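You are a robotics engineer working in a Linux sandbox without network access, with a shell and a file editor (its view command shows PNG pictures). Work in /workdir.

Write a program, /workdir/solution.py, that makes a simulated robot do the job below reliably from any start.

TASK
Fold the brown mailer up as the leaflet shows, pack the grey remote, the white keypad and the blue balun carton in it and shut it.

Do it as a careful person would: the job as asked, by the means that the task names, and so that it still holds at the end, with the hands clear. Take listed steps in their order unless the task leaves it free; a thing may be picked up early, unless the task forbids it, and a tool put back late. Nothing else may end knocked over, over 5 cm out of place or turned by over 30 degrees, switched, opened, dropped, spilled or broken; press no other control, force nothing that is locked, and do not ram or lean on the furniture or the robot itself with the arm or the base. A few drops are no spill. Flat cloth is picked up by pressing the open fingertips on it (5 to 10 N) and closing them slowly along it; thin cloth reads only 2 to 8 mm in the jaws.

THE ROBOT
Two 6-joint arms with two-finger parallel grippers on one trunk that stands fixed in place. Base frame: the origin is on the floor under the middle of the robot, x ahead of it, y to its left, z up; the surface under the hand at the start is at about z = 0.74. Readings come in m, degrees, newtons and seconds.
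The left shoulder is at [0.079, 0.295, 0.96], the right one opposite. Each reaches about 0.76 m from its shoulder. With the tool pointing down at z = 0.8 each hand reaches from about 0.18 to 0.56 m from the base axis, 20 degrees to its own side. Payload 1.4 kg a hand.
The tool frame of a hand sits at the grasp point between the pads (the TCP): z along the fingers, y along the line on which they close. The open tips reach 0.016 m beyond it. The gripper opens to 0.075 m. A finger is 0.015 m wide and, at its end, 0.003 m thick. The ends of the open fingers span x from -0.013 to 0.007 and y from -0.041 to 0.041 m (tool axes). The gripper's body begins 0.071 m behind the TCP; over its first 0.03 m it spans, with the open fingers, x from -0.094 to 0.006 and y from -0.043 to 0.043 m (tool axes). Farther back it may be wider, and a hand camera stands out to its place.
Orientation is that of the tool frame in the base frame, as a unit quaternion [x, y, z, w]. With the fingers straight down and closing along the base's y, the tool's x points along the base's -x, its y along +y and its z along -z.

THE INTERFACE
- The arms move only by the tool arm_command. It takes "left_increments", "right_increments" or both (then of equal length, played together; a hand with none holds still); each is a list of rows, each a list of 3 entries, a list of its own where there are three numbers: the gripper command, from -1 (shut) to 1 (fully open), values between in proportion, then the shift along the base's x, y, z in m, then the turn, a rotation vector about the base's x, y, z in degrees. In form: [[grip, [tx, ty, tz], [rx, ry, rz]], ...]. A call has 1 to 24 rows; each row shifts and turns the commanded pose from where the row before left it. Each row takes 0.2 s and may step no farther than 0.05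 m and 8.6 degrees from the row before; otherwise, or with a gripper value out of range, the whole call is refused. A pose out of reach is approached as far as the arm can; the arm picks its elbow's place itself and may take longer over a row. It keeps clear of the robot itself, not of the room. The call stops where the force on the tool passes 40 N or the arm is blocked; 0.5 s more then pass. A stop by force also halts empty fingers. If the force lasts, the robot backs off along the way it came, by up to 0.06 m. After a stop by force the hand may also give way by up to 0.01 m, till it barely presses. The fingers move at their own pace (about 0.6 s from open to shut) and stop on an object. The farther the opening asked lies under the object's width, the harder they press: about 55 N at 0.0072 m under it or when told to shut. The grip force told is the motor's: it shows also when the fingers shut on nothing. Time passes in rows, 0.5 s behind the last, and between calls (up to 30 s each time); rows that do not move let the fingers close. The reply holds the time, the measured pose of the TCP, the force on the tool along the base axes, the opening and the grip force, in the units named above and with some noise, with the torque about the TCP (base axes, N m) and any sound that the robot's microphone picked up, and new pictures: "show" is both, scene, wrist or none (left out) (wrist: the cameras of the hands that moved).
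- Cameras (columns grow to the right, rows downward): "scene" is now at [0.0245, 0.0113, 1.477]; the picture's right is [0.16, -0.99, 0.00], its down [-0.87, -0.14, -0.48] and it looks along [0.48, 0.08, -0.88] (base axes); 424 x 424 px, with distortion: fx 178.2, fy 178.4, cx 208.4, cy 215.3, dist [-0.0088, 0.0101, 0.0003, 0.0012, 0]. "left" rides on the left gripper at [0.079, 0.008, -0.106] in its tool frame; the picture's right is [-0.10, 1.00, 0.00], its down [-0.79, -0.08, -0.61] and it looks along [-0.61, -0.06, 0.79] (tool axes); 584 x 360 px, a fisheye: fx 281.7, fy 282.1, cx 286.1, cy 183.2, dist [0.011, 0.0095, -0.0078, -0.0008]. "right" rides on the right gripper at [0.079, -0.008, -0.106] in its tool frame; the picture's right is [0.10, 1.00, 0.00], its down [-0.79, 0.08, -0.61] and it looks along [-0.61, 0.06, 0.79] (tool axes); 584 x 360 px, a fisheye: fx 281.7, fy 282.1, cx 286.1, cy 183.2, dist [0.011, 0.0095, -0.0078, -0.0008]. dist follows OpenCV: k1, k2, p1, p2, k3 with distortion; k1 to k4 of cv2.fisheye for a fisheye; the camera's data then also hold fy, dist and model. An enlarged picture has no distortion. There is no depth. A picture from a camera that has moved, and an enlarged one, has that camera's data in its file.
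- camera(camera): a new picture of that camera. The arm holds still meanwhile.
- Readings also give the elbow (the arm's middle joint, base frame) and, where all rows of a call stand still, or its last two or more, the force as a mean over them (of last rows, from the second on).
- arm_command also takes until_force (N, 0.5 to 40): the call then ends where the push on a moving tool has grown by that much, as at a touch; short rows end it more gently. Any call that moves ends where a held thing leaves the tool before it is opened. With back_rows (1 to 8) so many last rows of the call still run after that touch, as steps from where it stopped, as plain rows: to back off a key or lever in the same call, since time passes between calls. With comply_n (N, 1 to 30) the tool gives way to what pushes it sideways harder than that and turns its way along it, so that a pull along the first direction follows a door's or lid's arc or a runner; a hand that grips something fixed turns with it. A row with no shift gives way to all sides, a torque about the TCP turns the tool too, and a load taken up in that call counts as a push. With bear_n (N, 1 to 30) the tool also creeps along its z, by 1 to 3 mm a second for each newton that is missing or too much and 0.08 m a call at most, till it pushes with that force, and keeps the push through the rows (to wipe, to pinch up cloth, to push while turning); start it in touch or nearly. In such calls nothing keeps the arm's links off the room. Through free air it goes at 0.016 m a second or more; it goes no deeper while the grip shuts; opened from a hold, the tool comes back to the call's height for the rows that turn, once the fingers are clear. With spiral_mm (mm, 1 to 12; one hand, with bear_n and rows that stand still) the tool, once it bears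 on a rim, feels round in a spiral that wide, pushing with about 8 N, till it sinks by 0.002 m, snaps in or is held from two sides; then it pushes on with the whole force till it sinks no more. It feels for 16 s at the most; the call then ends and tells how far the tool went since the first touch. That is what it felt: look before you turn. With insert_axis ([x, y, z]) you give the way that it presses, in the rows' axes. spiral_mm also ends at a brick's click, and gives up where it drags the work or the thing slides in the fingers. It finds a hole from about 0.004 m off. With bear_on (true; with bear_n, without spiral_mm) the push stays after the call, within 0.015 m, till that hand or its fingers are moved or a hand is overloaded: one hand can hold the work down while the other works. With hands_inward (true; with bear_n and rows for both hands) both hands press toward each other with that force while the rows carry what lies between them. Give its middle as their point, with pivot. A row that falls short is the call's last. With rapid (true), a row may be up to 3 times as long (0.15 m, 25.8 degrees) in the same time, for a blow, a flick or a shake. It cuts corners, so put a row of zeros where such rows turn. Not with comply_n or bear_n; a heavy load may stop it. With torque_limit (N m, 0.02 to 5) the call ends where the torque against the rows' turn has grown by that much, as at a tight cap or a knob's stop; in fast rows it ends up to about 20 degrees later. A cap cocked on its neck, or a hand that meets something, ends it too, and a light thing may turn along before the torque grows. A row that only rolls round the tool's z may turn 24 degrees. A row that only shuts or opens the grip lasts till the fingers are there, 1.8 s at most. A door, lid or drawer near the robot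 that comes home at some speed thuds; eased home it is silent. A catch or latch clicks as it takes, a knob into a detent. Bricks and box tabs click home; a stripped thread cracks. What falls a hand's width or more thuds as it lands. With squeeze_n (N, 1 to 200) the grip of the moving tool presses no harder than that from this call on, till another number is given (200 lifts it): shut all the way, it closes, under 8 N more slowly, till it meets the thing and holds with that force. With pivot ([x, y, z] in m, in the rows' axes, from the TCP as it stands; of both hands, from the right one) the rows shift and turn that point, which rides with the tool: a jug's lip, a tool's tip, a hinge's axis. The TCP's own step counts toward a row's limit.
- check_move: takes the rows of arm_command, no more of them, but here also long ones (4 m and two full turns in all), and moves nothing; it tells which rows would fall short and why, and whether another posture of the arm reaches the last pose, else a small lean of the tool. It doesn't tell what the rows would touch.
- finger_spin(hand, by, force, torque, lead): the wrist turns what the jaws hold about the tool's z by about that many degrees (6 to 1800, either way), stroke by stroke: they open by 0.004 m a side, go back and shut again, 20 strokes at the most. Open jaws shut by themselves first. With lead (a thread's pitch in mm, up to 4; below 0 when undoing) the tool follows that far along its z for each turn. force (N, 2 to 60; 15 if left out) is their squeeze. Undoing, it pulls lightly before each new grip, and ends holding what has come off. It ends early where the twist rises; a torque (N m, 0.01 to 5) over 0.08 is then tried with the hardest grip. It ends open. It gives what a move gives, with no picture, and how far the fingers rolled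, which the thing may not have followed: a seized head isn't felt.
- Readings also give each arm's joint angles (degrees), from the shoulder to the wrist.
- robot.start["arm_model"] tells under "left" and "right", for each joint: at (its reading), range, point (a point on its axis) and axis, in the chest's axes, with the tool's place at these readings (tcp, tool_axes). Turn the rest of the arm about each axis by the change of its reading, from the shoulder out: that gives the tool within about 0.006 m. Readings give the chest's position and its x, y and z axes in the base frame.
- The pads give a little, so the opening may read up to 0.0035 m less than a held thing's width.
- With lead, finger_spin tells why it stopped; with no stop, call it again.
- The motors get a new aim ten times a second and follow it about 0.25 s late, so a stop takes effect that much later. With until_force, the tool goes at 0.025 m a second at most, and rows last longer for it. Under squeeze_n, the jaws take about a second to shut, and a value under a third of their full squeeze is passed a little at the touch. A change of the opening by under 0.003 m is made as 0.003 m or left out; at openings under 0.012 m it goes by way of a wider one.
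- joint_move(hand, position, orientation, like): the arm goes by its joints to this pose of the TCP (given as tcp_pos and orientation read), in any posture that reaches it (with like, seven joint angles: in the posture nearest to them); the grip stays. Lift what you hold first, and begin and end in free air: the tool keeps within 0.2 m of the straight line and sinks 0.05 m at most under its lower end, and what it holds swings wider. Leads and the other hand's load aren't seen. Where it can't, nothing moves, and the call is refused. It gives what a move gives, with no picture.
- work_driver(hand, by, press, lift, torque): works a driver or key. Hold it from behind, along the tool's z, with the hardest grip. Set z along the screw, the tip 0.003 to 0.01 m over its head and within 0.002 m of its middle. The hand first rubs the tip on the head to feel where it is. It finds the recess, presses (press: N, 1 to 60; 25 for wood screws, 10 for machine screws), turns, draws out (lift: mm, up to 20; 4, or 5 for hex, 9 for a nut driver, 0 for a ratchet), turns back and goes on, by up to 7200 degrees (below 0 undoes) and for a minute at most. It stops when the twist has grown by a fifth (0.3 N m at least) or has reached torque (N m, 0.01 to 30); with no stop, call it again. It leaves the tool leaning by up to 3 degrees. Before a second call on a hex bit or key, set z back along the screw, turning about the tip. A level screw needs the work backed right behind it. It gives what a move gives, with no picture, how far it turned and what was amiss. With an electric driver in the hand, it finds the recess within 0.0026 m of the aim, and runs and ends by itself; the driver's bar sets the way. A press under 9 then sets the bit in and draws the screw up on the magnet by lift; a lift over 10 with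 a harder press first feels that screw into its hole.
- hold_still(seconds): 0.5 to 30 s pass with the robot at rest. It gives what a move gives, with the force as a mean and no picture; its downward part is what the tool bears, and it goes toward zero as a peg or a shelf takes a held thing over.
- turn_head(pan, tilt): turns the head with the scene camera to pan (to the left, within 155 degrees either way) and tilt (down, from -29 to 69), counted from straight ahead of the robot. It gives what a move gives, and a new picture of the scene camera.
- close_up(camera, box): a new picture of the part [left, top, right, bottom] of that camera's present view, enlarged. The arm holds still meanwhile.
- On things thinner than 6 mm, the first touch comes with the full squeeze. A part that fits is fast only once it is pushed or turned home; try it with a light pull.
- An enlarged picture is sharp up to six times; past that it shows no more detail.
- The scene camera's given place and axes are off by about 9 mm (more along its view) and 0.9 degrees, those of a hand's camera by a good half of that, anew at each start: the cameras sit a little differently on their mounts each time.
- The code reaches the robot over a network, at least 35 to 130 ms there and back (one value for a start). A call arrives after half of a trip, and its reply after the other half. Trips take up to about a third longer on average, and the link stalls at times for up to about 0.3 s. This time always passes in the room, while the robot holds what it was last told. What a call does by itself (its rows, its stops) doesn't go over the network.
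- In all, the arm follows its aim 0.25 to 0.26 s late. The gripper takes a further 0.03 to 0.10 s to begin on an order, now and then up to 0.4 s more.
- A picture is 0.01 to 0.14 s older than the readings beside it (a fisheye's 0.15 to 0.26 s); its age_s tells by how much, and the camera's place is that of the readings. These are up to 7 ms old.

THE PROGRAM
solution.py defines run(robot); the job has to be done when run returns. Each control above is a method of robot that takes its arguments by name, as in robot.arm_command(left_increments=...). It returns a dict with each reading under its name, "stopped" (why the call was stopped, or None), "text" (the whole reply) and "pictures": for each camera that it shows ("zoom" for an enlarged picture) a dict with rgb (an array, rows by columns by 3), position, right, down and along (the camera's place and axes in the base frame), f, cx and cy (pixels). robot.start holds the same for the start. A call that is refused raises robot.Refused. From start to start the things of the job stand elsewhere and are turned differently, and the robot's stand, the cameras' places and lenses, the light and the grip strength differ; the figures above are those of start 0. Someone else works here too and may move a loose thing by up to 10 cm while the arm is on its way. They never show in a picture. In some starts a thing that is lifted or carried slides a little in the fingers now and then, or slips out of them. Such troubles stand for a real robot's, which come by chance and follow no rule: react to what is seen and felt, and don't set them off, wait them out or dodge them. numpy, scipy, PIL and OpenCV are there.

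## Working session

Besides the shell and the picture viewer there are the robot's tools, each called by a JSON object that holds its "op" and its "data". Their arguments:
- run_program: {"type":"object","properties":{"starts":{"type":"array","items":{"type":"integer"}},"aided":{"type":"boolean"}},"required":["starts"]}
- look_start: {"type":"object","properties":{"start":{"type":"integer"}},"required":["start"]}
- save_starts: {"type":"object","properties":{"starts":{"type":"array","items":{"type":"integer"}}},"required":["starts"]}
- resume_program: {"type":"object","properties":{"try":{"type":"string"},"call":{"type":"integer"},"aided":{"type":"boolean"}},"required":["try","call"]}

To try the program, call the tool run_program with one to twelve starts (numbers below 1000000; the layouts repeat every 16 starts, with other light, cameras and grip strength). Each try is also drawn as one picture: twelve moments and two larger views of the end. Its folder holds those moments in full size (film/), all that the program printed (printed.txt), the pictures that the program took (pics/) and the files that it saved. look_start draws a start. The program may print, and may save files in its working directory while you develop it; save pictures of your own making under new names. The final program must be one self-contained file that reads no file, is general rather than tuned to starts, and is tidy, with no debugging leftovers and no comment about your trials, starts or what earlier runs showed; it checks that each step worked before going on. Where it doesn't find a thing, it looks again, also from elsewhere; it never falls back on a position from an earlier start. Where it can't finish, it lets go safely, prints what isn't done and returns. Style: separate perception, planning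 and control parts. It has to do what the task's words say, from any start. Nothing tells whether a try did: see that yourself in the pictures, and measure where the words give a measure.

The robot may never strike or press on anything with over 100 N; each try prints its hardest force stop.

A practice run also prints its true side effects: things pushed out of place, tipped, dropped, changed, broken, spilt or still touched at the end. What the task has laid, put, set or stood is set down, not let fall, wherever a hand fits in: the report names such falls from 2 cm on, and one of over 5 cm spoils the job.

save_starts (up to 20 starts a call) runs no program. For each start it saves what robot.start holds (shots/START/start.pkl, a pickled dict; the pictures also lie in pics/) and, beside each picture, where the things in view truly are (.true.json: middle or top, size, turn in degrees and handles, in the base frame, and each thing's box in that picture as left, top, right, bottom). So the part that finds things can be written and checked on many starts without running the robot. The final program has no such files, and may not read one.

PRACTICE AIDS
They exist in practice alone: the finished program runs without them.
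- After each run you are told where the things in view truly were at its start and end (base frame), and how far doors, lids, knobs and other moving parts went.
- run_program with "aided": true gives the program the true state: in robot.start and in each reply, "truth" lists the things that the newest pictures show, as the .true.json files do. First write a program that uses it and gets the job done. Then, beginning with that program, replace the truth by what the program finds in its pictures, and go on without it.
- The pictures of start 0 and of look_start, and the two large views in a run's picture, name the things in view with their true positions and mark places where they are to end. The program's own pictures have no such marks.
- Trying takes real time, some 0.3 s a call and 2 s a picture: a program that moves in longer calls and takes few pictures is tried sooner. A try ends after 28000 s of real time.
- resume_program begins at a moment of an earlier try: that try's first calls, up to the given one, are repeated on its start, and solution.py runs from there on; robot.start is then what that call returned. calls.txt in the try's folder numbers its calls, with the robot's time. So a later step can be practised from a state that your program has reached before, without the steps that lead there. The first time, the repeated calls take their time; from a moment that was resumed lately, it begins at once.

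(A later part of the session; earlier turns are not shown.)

```bash
cd /workdir; cat dev/xh.py
```

```text
def at(B,X,R,tip=(0,0,TIP)): return B@Pose(R,np.array(X,float)-R@np.array(tip,float))
def rep(s,tag,tip=(0,0,TIP)):
    T=A.tool(s); B=r.box(); dbg(tag,'tip',B.inverse()(T(tip)),'err',B.R.T@(T.p-A.aim[s].p),'rot',B.R.T@turn_vector(T.R@A.aim[s].R.T),'F',B.R.T@A.force(s),'oF',B.R.T@A.force(-s))
def run(robot):
    global r,A
    r=Rec(robot); A=Arms(r)
    try: body()
    finally: r.save()
DOWN=pointing(0,0,0)
def park(*sides): A.move_both({s:[Pose(DOWN,(300,-330*s,930))] for s in sides or SIDES})
def hold(s,X,R=None,gap=40,F=22,over=110):
    B=r.box(); R=pointing(90,0,0) if R is None else R
    A.move(s,gap,at(B,(X[0],X[1],over),R),at(B,(X[0],X[1],25),R)); A.settle(s,3,tries=1)
    A.touch(s,45); A.bear(s,F); rep(s,'hold')
def release(s,up=100): A.shift(s,UP*up,speed=FAST)
def drag(goal,F=4):
    for k in range(8):
        B=r.box(); c=B((0,20,0)); d=goal((0,20,0))-c; a=wrap(goal.yaw-B.yaw)
        if norm(d)<8 and abs(a)<2: break
        f=min(1,50/max(abs(a),1)); a*=f/0.75; d=d*f/0.75
        P=lambda s,t,z: Pose(DOWN,c+d*t+turn_z(a*(t-0.5))@vec(0,-s*85,0)+UP*z)
        A.move_both({s:[0,P(s,0,70),P(s,0,36)] for s in SIDES})
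        for s in SIDES: A.touch(s,40)
        z={s:A.aim[s].p[2]-TABLE_Z for s in SIDES}
        A.move_both({s:[A.aim[s]]*2+[P(s,t,z[s]) for t in (0.33,0.67,1)] for s in SIDES},speed=80,bear_n=F)
        dbg(A.force(1),A.force(-1))
        A.move_both({s:[A.aim[s].shifted(UP*50)] for s in SIDES},speed=FAST); r.show('drag %s %.0f'%(d,a))


def lift_edge(s,X,az,roll,r0,tilt=8,F=8,gap=75,angles=(10,),over=60,verbose=False):
    B=r.box(); R=pointing(az,tilt,roll); d=vec(cos(az),sin(az),0); tip=(0,np.sign(R[:,1]@d)*-gap/2,TIP); X=vec(*X,0)
    L=lambda: B.inverse()(A.tool(s)(tip))
    A.move(s,gap,at(B,X-11*d+UP*over,R,tip)); A.move(s,at(B,X-11*d+UP*14,R,tip))
    A.touch(s,32,force=9); t0=L(); T=Pose(B.R@R,A.tool(s)(tip)-B.R@R@tip)
    A.follow(s,leaning(s,T,-4*UP,tip),leaning(s,T.shifted(B.R@d*18),B.R@(3*d-4*UP),tip),speed=25); t1=L()
    T=Pose(B.R@R,A.tool(s)(tip)-B.R@R@tip); T.p[2]=min(T.p[2],(B(t0)-B.R@R@tip)[2])
    A.follow(s,leaning(s,T,B.R@(F*d-4*UP),tip),speed=30); t2=L(); f=B.R.T@A.force(s); out=[]
    for a in angles:
        radial=d*cos(a)-UP*sin(a); X=r0*(d-radial)
        A.follow(s,leaning(s,T.shifted(B.R@X),B.R@(F*radial+1.5*UP),tip),speed=30); sink=(L()-t2-X)@radial
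        out.append('%d:%.0f(%.1f)'%(a,max(r.ang.values()),sink))
        if sink>6: break
    dbg('edge tilt',tilt,'F',F,t0,t1,t2,'F',f,*out)
    return sink<=6
def lift_ear(s,e,to=50):
    B=r.box()
    for tilt,F in ((6,9),(9,10),(3,10),(7,11)):
        ok=lift_edge(s,(s*146.5,e*85),90+90*s,90*s,52,tilt,F,angles=(8,16,24,32,40),over=70)
        if ok: A.wait(4)
        A.shift(s,B.R@vec(s*50,0,20),speed=FAST); r.show('let go')
        if ok: return
    raise Setback('ear')
def sled(s,e,y,az,tilt=66,x1=78,to=50,gap=75):
    B=r.box(); R=pointing(az,tilt,90*s); tip=(0,-np.sign(R[2,1])*gap/2,TIP)
    A.move(s,gap,at(B,(s*175,e*y,45),R,tip)); A.move(s,at(B,(s*160,e*y,16),R,tip)); rep(s,'ready',tip)
    A.touch(s,35,9); rep(s,'touch',tip); z0=B.inverse()(A.tool(s)(tip))[2]
    for x in (130,105,95,85,x1):
        A.follow(s,leaning(s,at(B,(s*x,e*y,z0),R,tip),B.R@vec(-2*s,0,-1),tip),speed=30); rep(s,x,tip); r.show()
    r.zoom(B((120*s,80*e,0)),120); r0=y-56.5
    for th in (15,30,to):
        A.follow(s,leaning(s,at(B,(s*x1,e*(56.5+r0*cos(th)),z0+r0*sin(th)-2),R,tip),B.R@(4*vec(0,-e*sin(th),cos(th))),tip),speed=30); rep(s,th,tip); r.show()
    r.zoom(B((120*s,80*e,0)),120); A.wait(8)
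    A.shift(s,B.R@vec(s*90,0,10),speed=100); r.show('out')
def lean(R,ax,ay): return turn((0,ay,0))@turn((ax,0,0))@R
def fold_front(to,start=15,x=72):
    B=r.box(); s=1
    def P(th,r0=47,F=0,dz=0):
        gap=np.interp(th,(60,148),(55,35)); R=lean(pointing(90,0,-90),np.interp(th,(60,148),(15,0)),20); tip=(0,gap/2,TIP)
        T=at(B,(x,-56.5-r0*cos(th)-2*sin(th),1.5+r0*sin(th)-2*cos(th)+dz),R,tip)
        return gap,leaning(s,T,B.R@vec(0,sin(th),cos(th))*F,tip)
    A.move(s,*P(10,75,0,90)); A.move(s,*P(10,75))
    for th in [a for a in (15,30,50,70,90,110,130) if start<=a<to]+[to]:
        A.follow(s,*P(th,F=5*(th>15)),speed=50); rep(s,th,(0,A.opening[s]/2,TIP)); r.show()
    for k in range(3): A.wait(5); r.show()
    r.zoom(B((0,-30,30)),160)
    A.follow(s,P(to-25)[1],P(to-50)[1],P(to-75)[1],P(to-85,80)[1],P(to-85,80,0,50)[1],speed=100); r.show('out'); A.wait(10); r.show()
def peel(s,X,d,R,r0,F,angles,gap=75,over=60,speed=60):
    B=r.box(); d=vec(*d,0); tip=(0,np.sign(R[:,1]@d)*-gap/2,TIP); X=vec(*X,0)
    L=lambda: B.inverse()(A.tool(s)(tip))
    A.move(s,gap,at(B,X-11*d+UP*over,R,tip)); A.move(s,at(B,X-11*d+UP*14,R,tip))
    A.touch(s,32,force=9); t0=L(); T=Pose(B.R@R,A.tool(s)(tip)-B.R@R@tip)
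    A.follow(s,leaning(s,T,-4*UP,tip),leaning(s,T.shifted(B.R@d*18),B.R@(3*d-4*UP),tip),speed=25); t1=L()
    T=Pose(B.R@R,A.tool(s)(tip)-B.R@R@tip); T.p[2]=min(T.p[2],(B(t0)-B.R@R@tip)[2])
    path=[leaning(s,T,B.R@(F*d-4*UP),tip)]*2
    for a in angles:
        radial=d*cos(a)-UP*sin(a); X=r0*(d-radial)
        path.append(leaning(s,T.shifted(B.R@X),B.R@(F*radial+1.0*UP),tip))
    A.follow(s,*path,speed=speed); sink=(L()-t1-X)@radial
    dbg('peel F',F,t0,t1,L(),'sink',sink); r.show()
    return sink<=10
def front_pose(B,th,r0=47,F=0,dz=0,x=72):
    s=1; gap=np.interp(th,(60,148),(55,35)); R=lean(pointing(90,0,-90),np.interp(th,(25,45,60,148),(50,35,20,0)),20); tip=(0,gap/2,TIP)
    T=at(B,(x,-56.5-r0*cos(th)-2*sin(th),1.5+r0*sin(th)-2*cos(th)+dz),R,tip)
    return gap,leaning(s,T,B.R@vec(0,sin(th),cos(th))*F,tip)
def fold_front2(to=148):
    B=r.box(); s=1; P=lambda *a: front_pose(B,*a)
    g,T=P(22,45)
    A.move(s,g,T.shifted(B.R@vec(0,-45,40)),T.shifted(B.R@vec(0,-45,0))); A.move(s,T,speed=SLOW); rep(s,'under',(0,g/2,TIP)); r.show()
    A.follow(s,*P(28,45,3)); r.show()
    release(-1,60); hold(-1,(-45,18),lean(pointing(70,0,0),0,-15),gap=0,F=28,over=60); r.show(); r.zoom(B((0,-30,30)),200)
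    B=r.box()
    for th in (35,50,70,90,110,130,to):
        A.follow(s,*P(th,47,5),speed=50); rep(s,th,(0,A.opening[s]/2,TIP)); r.show()
    for k in range(2): A.wait(5); r.show()
    r.zoom(B((0,-30,30)),160)
    A.follow(s,P(to-25)[1],P(to-50)[1],P(to-75)[1],P(to-85,80)[1],P(to-85,80,0,50)[1],speed=100); r.show('out'); A.wait(10); r.show()
def blend(R0,R1,t): return turn(np.clip(t,0,1)*turn_vector(R1@R0.T))@R0
def front_pose(B,th,r0=47,F=0,dz=0,x=72):
    s=1; gap=np.interp(th,(60,148),(55,35)); tip=(0,gap/2,TIP)
    R=blend(pointing(105,50,-90),lean(pointing(90,0,-90),np.interp(th,(70,148),(20,0)),20),(th-10)/60)
    T=at(B,(x,-56.5-r0*cos(th)-2*sin(th),1.5+r0*sin(th)-2*cos(th)+dz),R,tip)
    return gap,leaning(s,T,B.R@vec(0,sin(th),cos(th))*F,tip)
def fold_front2(to=148):
    B=r.box(); s=1; P=lambda *a: front_pose(B,*a)
    g,T=P(0,32,0,14,62); back=B.R@vec(cos(105),sin(105),0)*-38
    A.move(s,g,T.shifted(back+UP*50),T.shifted(back)); A.move(s,T,speed=SLOW); A.touch(s,30,9); rep(s,'under',(0,g/2,TIP)); r.show()
    release(-1,60); hold(-1,(-45,18),lean(pointing(70,0,0),0,-15),gap=0,F=28,over=60); r.show()
    B=r.box()
    for th,r0 in ((10,33),(25,38),(45,44),(70,47),(90,47),(110,47),(130,47),(to,47)):
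        A.follow(s,*P(th,r0,5),speed=50); rep(s,th,(0,A.opening[s]/2,TIP)); r.show()
    for k in range(2): A.wait(5); r.show()
    r.zoom(B((0,-30,30)),160)
    A.follow(s,P(to-25)[1],P(to-50)[1],P(to-75)[1],P(to-78,85)[1],P(to-78,85,0,50)[1],speed=100); r.show('out'); A.wait(10); r.show()
def drag(goal,F=4):
    for k in range(8):
        B=r.box(); c=B((0,20,0)); d=goal((0,20,0))-c; a=wrap(goal.yaw-B.yaw)
        if norm(d)<9 and abs(a)<3: break
        f=min(1,50/max(abs(a),1)); a*=f; d=d*f
        P=lambda s,t,z: Pose(DOWN,c+d*t+turn_z(a*(t-0.5))@vec(0,-s*85,0)+UP*z)
        A.move_both({s:[0,P(s,0,70),P(s,0,36)] for s in SIDES})
        for s in SIDES: A.touch(s,40)
        A.move_both({s:[A.aim[s]]*2 for s in SIDES},bear_n=F)
        z={s:A.aim[s].p[2]-TABLE_Z for s in SIDES}; off={s:A.tool(s).p-P(s,0,z[s]).p for s in SIDES}
        A.move_both({s:[P(s,t,z[s]) for t in (0.33,0.67,1)] for s in SIDES},speed=80,bear_n=F)
        for j in range(2):
            e={s:(P(s,1,0).p+off[s]-A.tool(s).p)*vec(1,1,0) for s in SIDES}; dbg('  lag',e[1],e[-1])
            A.move_both({s:[A.aim[s].shifted(e[s])] for s in SIDES},speed=80,bear_n=F)
        A.move_both({s:[A.aim[s].shifted(UP*5+(A.tool(s).p-A.aim[s].p)*vec(0.7,0.7,0)),A.tool(s).shifted(UP*50)] for s in SIDES},speed=FAST); r.show('drag %s %.0f'%(d,a))
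def back_pose(B,th,F=0,r0=132,x=-112,more=0):
    az,tilt,d=[np.interp(th,(16,40,70,100,145),v) for v in ((15,5,-20,-25,-20),(52,52,52,50,45),(30,22,6,5,5))]; d+=more
    T=at(B,(x,56.5+r0*cos(th)+d*sin(th),r0*sin(th)-d*cos(th)),pointing(az,tilt,-90))
    return leaning(-1,T,B.R@vec(0,-sin(th),cos(th))*F)
def fold_back():
    s=-1; release(-1,80); park(-1)
    hold(1,(30,-8),lean(pointing(180,0,0),10,8),gap=0,F=24,over=110); B=r.box(); P=lambda *a,**k: back_pose(B,*a,**k)
    A.move(s,0,P(16,x=-165).shifted(UP*80),P(16,x=-165)); A.move(s,P(16),speed=SLOW); r.show('under'); rep(s,'')
    for th in (30,45,60,75,90,100):
        A.follow(s,P(th,2.5),speed=80); rep(s,th); r.show()
    A.wait(6); r.zoom(B((0,30,60)),200)
    A.follow(s,P(80),P(60),P(48),speed=100); r.show('back off')
    release(1,110); hold(1,(185,0),lean(pointing(90,0,0),18,20),gap=0,F=24,over=110); B=r.box()
    for th in (60,75,90,105,120,135,147):
        A.follow(s,P(th,2.5),speed=80); rep(s,th); r.show()
    A.wait(10); r.show(); r.zoom(B((0,0,60)),200)
    A.follow(s,P(125),P(105),P(85),P(75),P(75,x=-190),speed=100); r.show('out'); A.wait(5); r.show()
def hold(s,X,R=None,gap=0,F=22,over=110):
    B=r.box(); R=pointing(90,0,0) if R is None else R
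    A.move(s,gap,at(B,(X[0],X[1],over),R),at(B,(X[0],X[1],25),R)); A.settle(s,3,tries=1)
    A.touch(s,45,9); T=A.tool(s); T=Pose(B.R@R,T((0,0,TIP))-B.R@R@(0,0,TIP))
    A.follow(s,leaning(s,T,-UP*F*0.5),leaning(s,T,-UP*F),speed=30); rep(s,'lean')
    A.follow(s,*[A.aim[s]]*2,bear_n=(F-3)*-R[2,2],bear_on=True); rep(s,'hold'); r.show()
def jaws(z,y):
    z=unit(z); y=unit(y-z*(y@z)); return np.column_stack([np.cross(y,z),y,z])
def lid_pose(B,th,F=0,r0=122,x=-68,gap=60,low=0):
    n=vec(0,-sin(th),cos(th)); z=pointing(np.interp(th,(16,60,100),(12,-5,-12)),60,0)[:,2]; R=jaws(z,-n)
    d=max(2,-(z@n)/z[0]*(87+x))+low; tip=(0,gap/2,TIP)
    return leaning(-1,at(B,vec(x,56.5+r0*cos(th),r0*sin(th))-n*d,R,tip),B.R@n*F,tip)
def back_pose(B,th,F=0,r0=118,x=-72,more=0):
    az,tilt,d=[np.interp(th,(55,75,100,145),v) for v in ((-22,-28,-25,-20),(58,55,50,45),(8,5,5,5))]; d+=more
    T=at(B,(x,56.5+r0*cos(th)+d*sin(th),r0*sin(th)-d*cos(th)),pointing(az,tilt,-90))
    return leaning(-1,T,B.R@vec(0,-sin(th),cos(th))*F)
def fold_back():
    s=-1; release(-1,80); park(-1)
    hold(1,(30,-8),lean(pointing(180,0,0),10,8),gap=0,F=24,over=110); B=r.box(); P=lambda *a,**k: lid_pose(B,*a,**k)
    A.move(s,60,P(16,x=-165,low=18).shifted(UP*80),P(16,x=-165,low=18)); A.move(s,P(16,x=-110,low=18),P(16,1),speed=SLOW); r.show('under')
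    for th in (30,45,60,75,90,100):
        A.follow(s,P(th,2.5),speed=80); rep(s,th); r.show()
    A.wait(6); r.zoom(B((0,30,60)),200)
    A.follow(s,P(80),P(60),P(50),P(50,x=-180),speed=100); r.show('back off')
    release(1,110); hold(1,(185,0),lean(pointing(90,0,0),18,20),gap=0,F=24,over=110); B=r.box(); P=lambda *a,**k: back_pose(B,*a,**k)
    A.move(s,0,P(50,x=-180,more=10),P(50,more=10))
    for th in (60,75,90,105,120,135,145):
        A.follow(s,P(th,2.5),speed=80); rep(s,th); r.show()
    A.wait(10); r.show(); r.zoom(B((0,0,60)),200)
    A.follow(s,P(125),P(105),P(85),P(75),P(75,x=-190),speed=100); r.show('out'); A.wait(5); r.show()
def mir(s,R): return np.diag([s,1,1])@R@np.diag([1,s,1])
def sat(B,s,X,R,tip=(0,0,TIP),F=None):
    tip=vec(*tip)*(1,s,1); T=at(B,vec(*X)*(s,1,1),mir(s,R),tip)
    return T if F is None else leaning(s,T,B.R@(vec(*F)*(s,1,1)),tip)
def carry_box(goal):
    B=r.box(); R=pointing(180,0,0); P=lambda B,z: at(B,(30,-62,z),R)
    A.move(1,40,P(B,130),P(B,90)); A.move(1,P(B,36),speed=SLOW); A.follow(1,0,squeeze_n=20); r.show('pinched')
    A.follow(1,P(goal,36),speed=80); A.settle(1); r.show('carried')
    A.follow(1,40,squeeze_n=200); A.shift(1,UP*100,speed=FAST); r.show('let go')
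def hold_base(s): hold(s,(50*s,-14),mir(-s,lean(pointing(90,0,0),20,-10)),F=24,over=110)
def ear_pose(B,s,e,ph,W=84,rho=36,F=0,d=6):
    up=vec(0,e*cos(W),sin(W)); inn=vec(0,-e*sin(W),cos(W)); ex=vec(1,0,0); n=inn*cos(ph)-ex*sin(ph)
    X=vec(94.8,e*56.5,1.5)+25*up+rho*(ex*cos(ph)+inn*sin(ph))-d*n
    R=pointing(np.interp(ph,(0,60,100,148),(190,160,132,120)),np.interp(ph,(0,148),(50,40)),90) if e>0 else lean(pointing(15,0,0),np.interp(ph,(0,90,148),(20,5,-8)),20)
    return sat(B,s,X,R,F=F*n)
def fold_ear(s,e,to=148):
    B=r.box(); P=lambda *a,**k: ear_pose(B,s,e,*a,**k)
    if e>0: A.move(s,0,P(-15,rho=85).shifted(UP*70),P(-15,rho=85),P(-10,d=12))
    else: A.move(s,0,P(-10,d=12).shifted(UP*70),P(-10,d=12))
    for ph in (30,60,90,120,to):
        A.follow(s,P(ph-15,F=2.5),P(ph,F=2.5),speed=80); r.show(ph)
    rep(s,'end'); A.wait(10); r.show()
    A.follow(s,P(120),P(95),P(75),P(60),P(60,rho=80),P(60,rho=80).shifted(UP*60),speed=100); r.show('out')
def side_R(lean_in,toward=18): return lean(pointing(90,0,0),toward,lean_in)
def raise_side(s):
    B=r.box()
    for tilt,F in ((7,9),(4,10),(8,12)):
        ok=peel(s,(s*237,0),(-s,0),mir(s,pointing(180,tilt,90)),68,F,angles=(4,10,20,35,50,65),over=60,speed=50)
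        if ok: A.wait(4); r.show()
        A.follow(s,A.aim[s].shifted(UP*20),A.aim[s].shifted(UP*20+B.R@vec(s*60,0,0)),speed=FAST); r.show('let go')
        if ok: break
    B=r.box()
    def P(th,r0,gap,lean_in,toward,F=0): return gap,sat(B,s,(168+r0*cos(th)+2*sin(th),-15,3+r0*sin(th)),side_R(lean_in,toward),(0,-gap/2,TIP),F=vec(-sin(th),0,cos(th))*F)
    A.move(s,*P(5,85,50,45,0)); A.move(s,*P(5,50,50,45,0),speed=SLOW); r.show('under')
    A.follow(s,*P(30,45,50,35,5,1),*P(60,42,40,20,12,1),*P(85,40,20,5,18,1)); r.show('up'); A.follow(s,*P(88,40,0,2,18),squeeze_n=30); r.show('pinched %.1f'%A.gap(s))
    def Q(th): return sat(B,s,(98.3+70*cos(th)-8*th/90,-15-8*th/90,3+70*sin(th)+40),side_R(-th/6,18),F=vec(-sin(th),0,cos(th))*2.5+UP*1)
    for th in (20,45,70,92): A.follow(s,Q(th-10),Q(th)); rep(s,th); r.show()
    A.wait(10); r.show(); r.zoom(B((s*90,0,60)),150)
    A.follow(s,Q(75),Q(60)); A.follow(s,60,squeeze_n=200); A.shift(s,UP*50+B.R@vec(s*30,-20,0),speed=100); A.wait(2); r.show('out')
def run(robot):
    global r,A
    r=Rec(robot); A=Arms(r); A.errors=CAL8[0]; A.aim={s:A.tool(s) for s in SIDES}
    try: body()
    finally: r.save()
def item_pose(n): t=r.truth[n]; return flat_pose(1000*t['centre'][0],1000*t['centre'][1],t['yaw'])
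def move_item(s,n,to):
    I=item_pose(n); R=max((I.R@pointing(a,0,0) for a in (90,-90)),key=lambda R:joint_margin(s,Pose(R,I((0,0,20)))))
    A.move(s,75,Pose(R,I((0,0,90)))); A.move(s,Pose(R,I((0,0,45)))); A.move(s,Pose(R,I((0,0,21))),speed=SLOW); A.follow(s,0,squeeze_n=25); dbg('grip',A.gap(s))
    A.move(s,Pose(R,I((0,0,50))),Pose(R,(*to,790))); A.move(s,Pose(R,(*to,762)),speed=SLOW); A.follow(s,75,squeeze_n=200); A.shift(s,UP*90,speed=FAST)
def wall_grip(B,s,W=88,lift=0,roll=0,out=0,x=8,h=30):
    R=lean(pointing(180,30,0),90-W,0); X=vec(x,-56.5-h*cos(W),1.5+h*sin(W))-out*R[:,2]
    return sat(B.shifted(UP*lift)@Pose(turn((0,s*roll,0))),s,X,R,(0,0,0))
def pinch_wall(s):
    B=r.box(); W=r.ang.get('front',80)
    A.move(s,44,wall_grip(B,s,W,out=130),wall_grip(B,s,W,out=70)); A.move(s,wall_grip(B,s,W),speed=SLOW); A.settle(s,2,1); A.follow(s,0); r.show('pinched %.1f'%A.gap(s))
def unpinch(s):
    A.follow(s,40); A.shift(s,-A.aim[s].R[:,2]*90,speed=FAST); park(s)
def ear_pose(B,s,e,ph,W=84,rho=36,F=0,d=6):
    if e<0: W=88
    up=vec(0,e*cos(W),sin(W)); inn=vec(0,-e*sin(W),cos(W)); ex=vec(1,0,0); n=inn*cos(ph)-ex*sin(ph)
    X=vec(94.8,e*56.5,1.5)+(15 if e>0 else 28)*up+rho*(ex*cos(ph)+inn*sin(ph))-d*n
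    R=pointing(np.interp(ph,(0,60,100,148),(190,160,132,120)),np.interp(ph,(0,148),(50,40)),90) if e>0 else lean(pointing(15,0,0),np.interp(ph,(0,90,148),(20,5,-8)),20)
    return sat(B,s,X,R,F=F*n)
def fold_ear(s,e,to=148):
    B=r.box(); P=lambda *a,**k: ear_pose(B,s,e,*a,**k)
    if e>0: A.move(s,0,P(-15,rho=85).shifted(UP*70),P(-15,rho=85)); A.move(s,P(-10,d=12))
    else: A.move(s,0,P(-10,d=12).shifted(UP*70)); A.move(s,P(-10,d=12))
    for ph in (60,120,to):
        A.follow(s,*[P(ph-k,F=2.5) for k in ((45,30,15,0) if ph<130 else (15,0))],speed=80); r.show(ph)
    rep(s,'end'); A.wait(10); r.show()
    A.follow(s,P(120),P(95),P(75),P(60),P(60,rho=80),P(60,rho=80).shifted(UP*60),speed=100); r.show('out')

def run(robot):
    global r,A
    r=Rec(robot); A=Arms(r); A.errors=CAL8[0]
    for s in SIDES: A._take_stock(s)
    try: body()
    finally: r.save()
def tipped(B,s,a,x=-98): return B@Pose(None,(s*x,0,0))@Pose(turn((0,-s*a,0)))@Pose(None,(-s*x,0,0))
def side_pose(B,s,X,t,gap=0,F=None,y=-12): return sat(B,s,(X[0],y,X[1]),side_R(t,20),(0,-gap/2,TIP),F)
def raise_side(s):
    h=-s; B=r.box(); H=A.aim[h]
    A.move_both({h:[tipped(B,s,7)@B.inverse()@H],s:[0,side_pose(B,s,(265,70),50)]}); r.show('tipped')
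    A.move(s,side_pose(B,s,(262,14),50)); A.settle(s); rep(s,'ready')
    A.follow(s,side_pose(B,s,(255,6),50),side_pose(B,s,(190,6),50)); r.show('under'); r.zoom(B((s*130,0,40)),150)
    A.move_both({h:[H],s:[side_pose(B,s,(175,6),50)]},speed=SLOW); r.show('down')
    A.follow(s,side_pose(B,s,(152,5),50)); r.show('in'); rep(s,'')
    P=lambda th,F=3: side_pose(B,s,(98.3+52*cos(th)+4*sin(th),1.5+52*sin(th)-3*cos(th)),50,F=F*vec(-sin(th),0,cos(th)))
    for th in (30,60,92): A.follow(s,P(th-15),P(th)); r.show(th); rep(s,'')
    A.wait(8); r.show(); r.zoom(B((s*90,0,40)),150)
    A.follow(s,P(70,0),P(50,0),side_pose(B,s,(200,60),45),speed=100); A.wait(1); r.show('back'); r.zoom(B((s*90,0,40)),150)
def roll_pose(B,s,U,L,F=None):
    d=vec(*L)-vec(*U); gap=norm(d); t=atan2(-d[1],d[0])
    return gap,side_pose(B,s,L,t,gap,None if F is None else vec(F[0],0,F[1]))
def roll_side(s):
    B=r.box(); P=lambda *a: roll_pose(B,s,*a)
    A.move(s,*P((200,80),(249,31))); A.settle(s)
    for U,L in (((150,100),(199,51)),((105,110),(154,61)),((75,104),(124,55)),((53,84),(99,38)),((50,66),(99,42)),((56,46),(99,34)),((70,32),(99,27))):
        A.follow(s,*P(U,L,(-2,0) if L[0]<100 else None),speed=50); r.show(U); rep(s,'',(0,-s*A.opening[s]/2,TIP))
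        if U[0] in (75,50,70): r.zoom(B((s*90,0,40)),130)
    g,T=P((88,24),(100,24)); A.follow(s,T,speed=20); A.follow(s,0,squeeze_n=30); r.show('squeezed %.1f'%A.gap(s)); A.wait(2); r.show(); r.zoom(B((s*90,0,40)),130)
    A.follow(s,35,squeeze_n=200); A.shift(s,-A.aim[s].R[:,2]*90); r.show('out'); park(s); r.show(); r.zoom(B((s*90,0,40)),130)
def wall_grip(B,s,W=88,lift=0,roll=0,out=0,x=45,h=30):
    R=lean(pointing(180,30,0),90-W,0); X=vec(x,-56.5-h*cos(W),1.5+h*sin(W))-out*R[:,2]
    return sat(B.shifted(UP*lift)@Pose(turn((0,s*roll,0))),s,X,R,(0,0,0))
def roll_side(s):
    B=r.box(); P=lambda *a: roll_pose(B,s,*a)
    A.move(s,*P((200,80),(249,31))); A.settle(s)
    for U,L in (((150,100),(199,51)),((105,110),(154,61)),((75,104),(124,55)),((53,84),(99,38)),((50,66),(99,42)),((56,46),(99,34)),((70,32),(99,27))):
        A.follow(s,*P(U,L,(-2,0) if L[0]<100 else None),speed=50); r.show(U)
    g,T=P((88,28),(100,28)); A.follow(s,T,speed=20); A.follow(s,0,squeeze_n=20); r.show('squeezed %.1f'%A.gap(s)); A.wait(1); r.show()
    for k in range(4):
        A.shift(s,-UP*5,speed=15); r.show('down %.1f'%A.gap(s)); rep(s,'')
        if A.gap(s)<12: break
    A.follow(s,0,squeeze_n=200); A.wait(2); r.show('hard %.1f'%A.gap(s)); r.zoom(B((s*90,0,40)),130)
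    A.follow(s,35,squeeze_n=200); A.shift(s,-A.aim[s].R[:,2]*90); r.show('out'); park(s); r.show(); r.zoom(B((s*90,0,40)),130)
def back_pose(B,s,th,F=0,r0=118,x=72,more=0):
    az,tilt,d=[np.interp(th,(55,75,100,145),v) for v in ((-22,-28,-25,-20),(58,55,50,45),(8,5,5,5))]; d+=more
    return sat(B,s,(x,56.5+r0*cos(th)+d*sin(th),r0*sin(th)-d*cos(th)),pointing(180-az,tilt,90),F=vec(0,-sin(th),cos(th))*F)
def right_back(s,to=95):
    B=r.box(); P=lambda *a,**k: back_pose(B,s,*a,**k)
    A.move(s,0,P(65,x=200,more=15).shifted(UP*60),P(65,x=180,more=15),P(65,more=15))
    A.follow(s,P(80,2),P(to,2)); r.show('pushed'); A.wait(5); r.show()
    A.follow(s,P(70,more=10),P(70,x=190,more=10),P(70,x=220,more=10).shifted(UP*60),speed=100); r.show('free')
def behind_pose(B,s,th,F=0,r0=125,x=80,d=6):
    return sat(B,s,(x,56.5+r0*cos(th)+d*sin(th),r0*sin(th)-d*cos(th)),lean(pointing(188,55,0),th-90,0),F=vec(0,-sin(th),cos(th))*F)
def right_back(s,to=97):
    B=r.box(); P=lambda *a,**k: behind_pose(B,s,*a,**k)
    A.move(s,0,P(68,x=210,d=25).shifted(UP*30),P(68,x=180,d=25),P(68,d=25))
    A.follow(s,P(80,2),P(to,2)); r.show('pushed'); A.wait(5); r.show()
    A.follow(s,P(70,d=20),P(70,x=190,d=20),P(70,x=220,d=20).shifted(UP*30),speed=100); r.show('free')
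def behind_pose(B,s,th,F=0,r0=135,x=122,d=6):
    return sat(B,s,(x,56.5+r0*cos(th)+d*sin(th),r0*sin(th)-d*cos(th)),pointing(170,45,0),F=vec(0,-sin(th),cos(th))*F)
def right_back(s,to=97):
    B=r.box(); P=lambda *a,**k: behind_pose(B,s,*a,**k)
    A.move(s,0,P(70,x=210,d=20).shifted(UP*30),P(70,x=170,d=20),P(70,d=20))
    A.follow(s,P(80,1),P(to,1)); r.show('pushed'); A.wait(5); r.show()
    A.follow(s,P(72,d=15),P(72,x=170,d=15),P(72,x=220,d=15).shifted(UP*30),speed=100); r.show('free')
def roll_side(s):
    B=r.box(); P=lambda *a: roll_pose(B,s,*a)
    A.move(s,*P((235,170),(284,121)),P((235,80),(284,31))[1]); A.settle(s)
    for U,L in (((150,100),(199,51)),((105,110),(154,61)),((75,104),(124,55)),((53,84),(99,38)),((50,66),(99,42)),((56,46),(99,34)),((70,32),(99,27))):
        A.follow(s,*P(U,L,(-2,0) if L[0]<100 else None),speed=50); r.show(U)
    g,T=P((88,25),(100,25)); A.follow(s,T,speed=20); A.follow(s,0,squeeze_n=20); r.show('squeezed %.1f'%A.gap(s)); A.wait(1); r.show()
    A.follow(s,0,squeeze_n=200); A.wait(2); r.show('hard %.1f'%A.gap(s)); r.zoom(B((s*90,0,40)),130)
    A.follow(s,25,squeeze_n=200); r.show('open')
    if r.ang['inner'+'RL'[s<0]]+r.ang['top'+'RL'[s<0]]>175: A.shift(s,-A.aim[s].R[:,2]*90); r.show('out'); park(s); r.show(); r.zoom(B((s*90,0,40)),130)
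def press_top(s,y,F=20):
    B=r.box(); R=pointing(100,25,0)
    A.move(s,0,sat(B,s,(94,y,130),R),sat(B,s,(94,y,82),R)); A.settle(s); A.follow(s,sat(B,s,(94,y,70),R),sat(B,s,(94,y,69),R,F=(0,0,-F)),speed=20); r.show('press'); rep(s,'')
    A.wait(8); r.show(); A.follow(s,sat(B,s,(94,y,82),R),sat(B,s,(94,y,130),R)); r.show('off')
def pinch_wall(s):
    B=r.box(); W=r.ang.get('front',80)
    A.move(s,36,wall_grip(B,s,W,out=130),wall_grip(B,s,W,out=60)); A.settle(s); A.follow(s,wall_grip(B,s,W)); A.follow(s,0); A.follow(s,wall_grip(B,s,89)); r.show('pinched %.1f'%A.gap(s))
def unpinch(s):
    A.follow(s,36); A.shift(s,-A.aim[s].R[:,2]*90,speed=FAST); park(s)
def ear_pose(B,s,e,ph,W=86,rho=36,F=0,d=6):
    if e<0: W=88
    up=vec(0,e*cos(W),sin(W)); inn=vec(0,-e*sin(W),cos(W)); ex=vec(1,0,0); n=inn*cos(ph)-ex*sin(ph)
    X=vec(94.8,e*56.5,1.5)+(20 if e>0 else 28)*up+rho*(ex*cos(ph)+inn*sin(ph))-d*n
    R=pointing(np.interp(ph,(0,60,100,148),(190,160,132,120)),np.interp(ph,(0,148),(50,40)),90) if e>0 else lean(pointing(15,0,0),np.interp(ph,(0,90,148),(20,5,-8)),20)
    return sat(B,s,X,R,F=F*n)
def fold_ear(s,e,to=148):
    B=r.box(); P=lambda *a,**k: ear_pose(B,s,e,*a,**k)
    if e>0: A.move(s,0,P(-15,rho=85).shifted(UP*70),P(-15,rho=85)); A.settle(s); A.move(s,P(-10,d=12))
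    else: A.move(s,0,P(-10,d=12).shifted(UP*70)); A.settle(s); A.move(s,P(-10,d=12))
    for ph in (60,120,to):
        A.follow(s,*[P(ph-k,F=2.5) for k in ((45,30,15,0) if ph<130 else (15,0))],speed=80); r.show(ph)
    rep(s,'end'); A.wait(10); r.show()
    A.follow(s,P(120),P(95),P(75),P(60),P(60,rho=80),P(60,rho=80).shifted(UP*60),speed=100); r.show('out')
def raise_side(s):
    h=-s; B=r.box(); H=A.aim[h]
    A.move_both({h:[tipped(B,s,7)@B.inverse()@H],s:[0,side_pose(B,s,(265,90),50)]}); r.show('tipped')
    A.move(s,side_pose(B,s,(262,14),50)); A.settle(s); rep(s,'ready')
    A.follow(s,side_pose(B,s,(255,6),50),side_pose(B,s,(190,6),50)); r.show('under')
    A.move_both({h:[H],s:[side_pose(B,s,(155,6),50)]},speed=SLOW); r.show('down'); rep(s,'')
    P=lambda th,F=3: side_pose(B,s,(98.3+52*cos(th)+4*sin(th),1.5+52*sin(th)-3*cos(th)),50,F=F*vec(-sin(th),0,cos(th)))
    for th in (30,60,92): A.follow(s,P(th-15),P(th)); r.show(th); rep(s,'')
    A.wait(5); r.show()
    A.follow(s,P(70,0),P(50,0),side_pose(B,s,(200,45),45),side_pose(B,s,(270,35),45),speed=100); r.show('back')
def roll_side(s):
    B=r.box(); P=lambda *a: roll_pose(B,s,*a)
    A.move(s,*P((235,80),(284,31))); A.settle(s)
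    for U,L in (((150,100),(199,51)),((105,110),(154,61)),((75,104),(124,55)),((53,84),(99,38)),((50,66),(99,42)),((56,46),(99,34)),((70,32),(99,27))):
        A.follow(s,*P(U,L,(-2,0) if L[0]<100 else None),speed=50); r.show(U)
    g,T=P((88,25),(100,25)); A.follow(s,T,speed=20); A.follow(s,0); A.wait(1); r.show('squeezed %.1f'%A.gap(s))
    A.follow(s,25); r.show('open'); A.shift(s,-A.aim[s].R[:,2]*75); r.show('out')
def press_top(s,y=-15,F=26):
    B=r.box(); R=side_R(0,20)
    A.move(s,0,sat(B,s,(94.5,y,84),R)); A.settle(s); A.follow(s,sat(B,s,(94.5,y,70),R),sat(B,s,(94.5,y,69),R,F=(0,0,-F)),speed=20); r.show('press'); rep(s,'')
    A.wait(3); r.show(); A.follow(s,sat(B,s,(94,y,82),R),sat(B,s,(94,y,130),R)); r.show('off')
def on_panel(B,s,name,folds,X,R,tip=(0,0,TIP),F=None):
    return sat(panel_frames(B,folds)[name],s,X,R,tip,F)
def in_plane(alpha): return pointing(270-alpha,90,0)@turn_z(0)
def edge_R(alpha):
    z=vec(-sin(alpha),-cos(alpha),0); x=vec(cos(alpha),-sin(alpha),0); return np.column_stack([x,np.cross(z,x),z])
def wing_pose(B,s,u,n,gap,lid=0,back=88,v=50,alpha=70):
    R=edge_R(alpha); return gap,on_panel(B,s,'lid',{'back':back,'lid':lid},(u,123.4+v,1.5+n),R,(0,np.sign(R[2,1])*gap/2,TIP))
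def tuck_pose(B,s,lid,tuck,x=25,rho=22,alpha=40,out=0,back=88):
    R=edge_R(alpha); return on_panel(B,s,'tuck',{'back':back,'lid':lid,'tuck':tuck},vec(x,232.8+rho,1.5)-out*R[:,2],R)
def press_top(s,F=26,x=92):
    B=r.box(); R=pointing(180,0,0)
    A.move(s,44,sat(B,s,(x,-8,130),R),sat(B,s,(x,-8,82),R)); A.settle(s); A.follow(s,sat(B,s,(x,-8,71),R),sat(B,s,(x,-8,69),R,F=(0,0,-F)),speed=20); r.show('press'); rep(s,'')
    A.wait(2); r.show(); A.follow(s,sat(B,s,(x,-8,82),R),sat(B,s,(x,-8,130),R)); r.show('off')
def pack(s,n,level):
    I=item_pose(n); R=max((I.R@pointing(a,0,0) for a in (90,-90)),key=lambda R:joint_margin(s,Pose(R,I((0,0,20))))+body_clearance(s,Pose(R,I((0,0,20))))*0.2)
    A.move(s,66,Pose(R,I((0,0,130))),Pose(R,I((0,0,50)))); A.settle(s); A.follow(s,Pose(R,I((0,0,20)))); A.follow(s,0,squeeze_n=25); g=A.gap(s); dbg('grip',g)
    B=r.box(); P=lambda z: sat(B,s,(0,-3,z),pointing(180,0,0),(0,0,0))
    A.move(s,Pose(R,I((0,0,115))),P(115),holding=True); A.settle(s); A.follow(s,P(23.5+16*level),holding=True); rep(s,'set'); A.follow(s,g+8,squeeze_n=200); A.move(s,P(130)); park(s); r.show('packed'); dbg(r.truth[n]['centre'],r.truth[n]['yaw'])
def press_top(s,F=26):
    B=r.box(); R=side_R(0,20)
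    for x in (91.5,94,89):
        P=lambda z,**k: sat(B,s,(x,-15,z),R,**k)
        A.move(s,0,P(82)); A.settle(s,1); A.follow(s,P(72),P(70,F=(0,0,-F)),speed=20); h=A.reading.get('heard',''); r.show('press'); rep(s,'')
        A.wait(1); h+=A.reading.get('heard',''); r.show(); A.follow(s,P(82)); r.show('off')
        if 'click' in h: break
    A.move(s,P(130))
def pack_pose(B,s,z,x=0,y=6): return sat(B,s,(x,y,z),lean(pointing(180,0,0),10,0),(0,0,0))
def pack(s,n,level):
    I=item_pose(n); R=max((I.R@pointing(a,0,0) for a in (90,-90)),key=lambda R:joint_margin(s,Pose(R,I((0,0,20))))+body_clearance(s,Pose(R,I((0,0,20))))*0.2)
    A.move(s,66,Pose(R,I((0,0,130))),Pose(R,I((0,0,50)))); A.settle(s); A.follow(s,Pose(R,I((0,0,20)))); A.follow(s,0,squeeze_n=25); g=A.gap(s); dbg('grip',g)
    B=r.box(); P=lambda *a: pack_pose(B,s,*a)
    A.move(s,Pose(R,I((0,0,60))),P(110,250,-20),P(105,0,-5),holding=True); A.settle(s); A.follow(s,P(80),P(27+16*level),holding=True); rep(s,'set'); A.follow(s,g+7,squeeze_n=200); A.move(s,P(80),P(105,0,-10),P(120,250,-30)); park(s); r.show('packed'); dbg(r.truth[n]['centre'],r.truth[n]['yaw'])
```

{"op": "resume_program", "data": {"try": "064_start8", "call": 280, "aided": true}}

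```text
start 8: the program ran to its end; ended at 625 s after 71 calls; force stops 0; side effects: none; picture: runs/066_start8/film.png
truly, at the start (base frame, m): brown mailer middle [0.404, -0.056, 0.741], turned -81.0 degrees; grey remote middle [0.433, 0.285, 0.748], turned -63.0 degrees; brown mailer inside top [0.408, -0.055, 0.743], turned -81.0 degrees; white keypad middle [0.31, -0.368, 0.748], turned 151.0 degrees; blue balun carton middle [0.486, -0.356, 0.748], turned 136.0 degrees; brown mailer left front ear middle [0.298, 0.049, 0.741], turned to -0.0 degrees (shut 90.0, open 0.0); brown mailer right front ear middle [0.334, -0.188, 0.741], turned to -0.0 degrees (shut 90.0, open 0.0); brown mailer left outer wall middle [0.384, 0.075, 0.741], turned to -0.0 degrees (shut 90.0, open 0.0); brown mailer left wall top middle [0.378, 0.111, 0.741], turned to 0.0 degrees (shut 90.0, open 0.0); brown mailer front wall middle [0.315, -0.069, 0.741], turned to 0.0 degrees (shut 90.0, open 0.0); brown mailer right wall top middle [0.429, -0.223, 0.741], turned to 0.0 degrees (shut 90.0, open 0.0); brown mailer right inner wall middle [0.435, -0.259, 0.741], turned to 0.0 degrees (shut 90.0, open 0.0); brown mailer left inner wall middle [0.372, 0.147, 0.741], turned to 0.0 degrees (shut 90.0, open 0.0); brown mailer right outer wall middle [0.424, -0.186, 0.741], turned to -0.0 degrees (shut 90.0, open 0.0); brown mailer left back ear middle [0.473, 0.076, 0.741], turned to 0.0 degrees (shut 90.0, open 0.0); brown mailer right back ear middle [0.509, -0.161, 0.741], turned to 0.0 degrees (shut 90.0, open 0.0)
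truly, at the end (base frame, m): brown mailer middle [0.407, -0.016, 0.741], turned -91.0 degrees; grey remote middle [0.416, -0.016, 0.751], turned 179.0 degrees; brown mailer inside top [0.411, -0.016, 0.743], turned -91.0 degrees; white keypad middle [0.412, -0.016, 0.767], turned 179.0 degrees; blue balun carton middle [0.415, -0.014, 0.783], turned 179.0 degrees; brown mailer right lid wing middle [0.465, -0.129, 0.863], turned to 0.1 degrees (shut 90.0, open 0.0); brown mailer right wall top middle [0.405, -0.112, 0.81], turned to 69.5 degrees (shut 90.0, open 0.0); brown mailer right front ear middle [0.373, -0.111, 0.774], turned to 89.5 degrees (shut 90.0, open 0.0); brown mailer right outer wall middle [0.405, -0.115, 0.775], turned to 89.8 degrees (shut 90.0, open 0.0); brown mailer right inner wall middle [0.405, -0.107, 0.778], turned to 108.5 degrees (shut 90.0, open 0.0); brown mailer left lid wing middle [0.465, 0.094, 0.863], turned to 6.3 degrees (shut 90.0, open 0.0); brown mailer left wall top middle [0.408, 0.079, 0.809], turned to 84.8 degrees (shut 90.0, open 0.0); brown mailer right back ear middle [0.438, -0.112, 0.775], turned to 89.5 degrees (shut 90.0, open 0.0); brown mailer left front ear middle [0.376, 0.079, 0.774], turned to 89.5 degrees (shut 90.0, open 0.0); brown mailer left outer wall middle [0.408, 0.082, 0.775], turned to 89.6 degrees (shut 90.0, open 0.0); brown mailer left inner wall middle [0.408, 0.075, 0.776], turned to 94.6 degrees (shut 90.0, open 0.0)
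truly, parts that move: brown mailer left front ear turns from 90 (shut) to 0 (open) degrees: -0 at the start, -0 to 89.5 on the way, 89.5 at the end; brown mailer right front ear turns from 90 (shut) to 0 (open) degrees: -0 at the start, -0 to 99.5 on the way, 89.5 at the end; brown mailer left outer wall turns from 90 (shut) to 0 (open) degrees: -0 at the start, -0 to 89.6 on the way, 89.6 at the end; brown mailer left wall top turns from 90 (shut) to 0 (open) degrees: 0 at the start, 0 to 85.2 on the way, 84.8 at the end; brown mailer front wall turns from 90 (shut) to 0 (open) degrees: 0 at the start, 0 to 89.1 on the way, 88.4 at the end; brown mailer right wall top turns from 90 (shut) to 0 (open) degrees: 0 at the start, 0 to 99.7 on the way, 69.5 at the end; brown mailer right inner wall turns from 90 (shut) to 0 (open) degrees: 0 at the start, 0 to 110.5 on the way, 108.5 at the end; brown mailer left inner wall turns from 90 (shut) to 0 (open) degrees: 0 at the start, 0 to 94.6 on the way, 94.6 at the end
```

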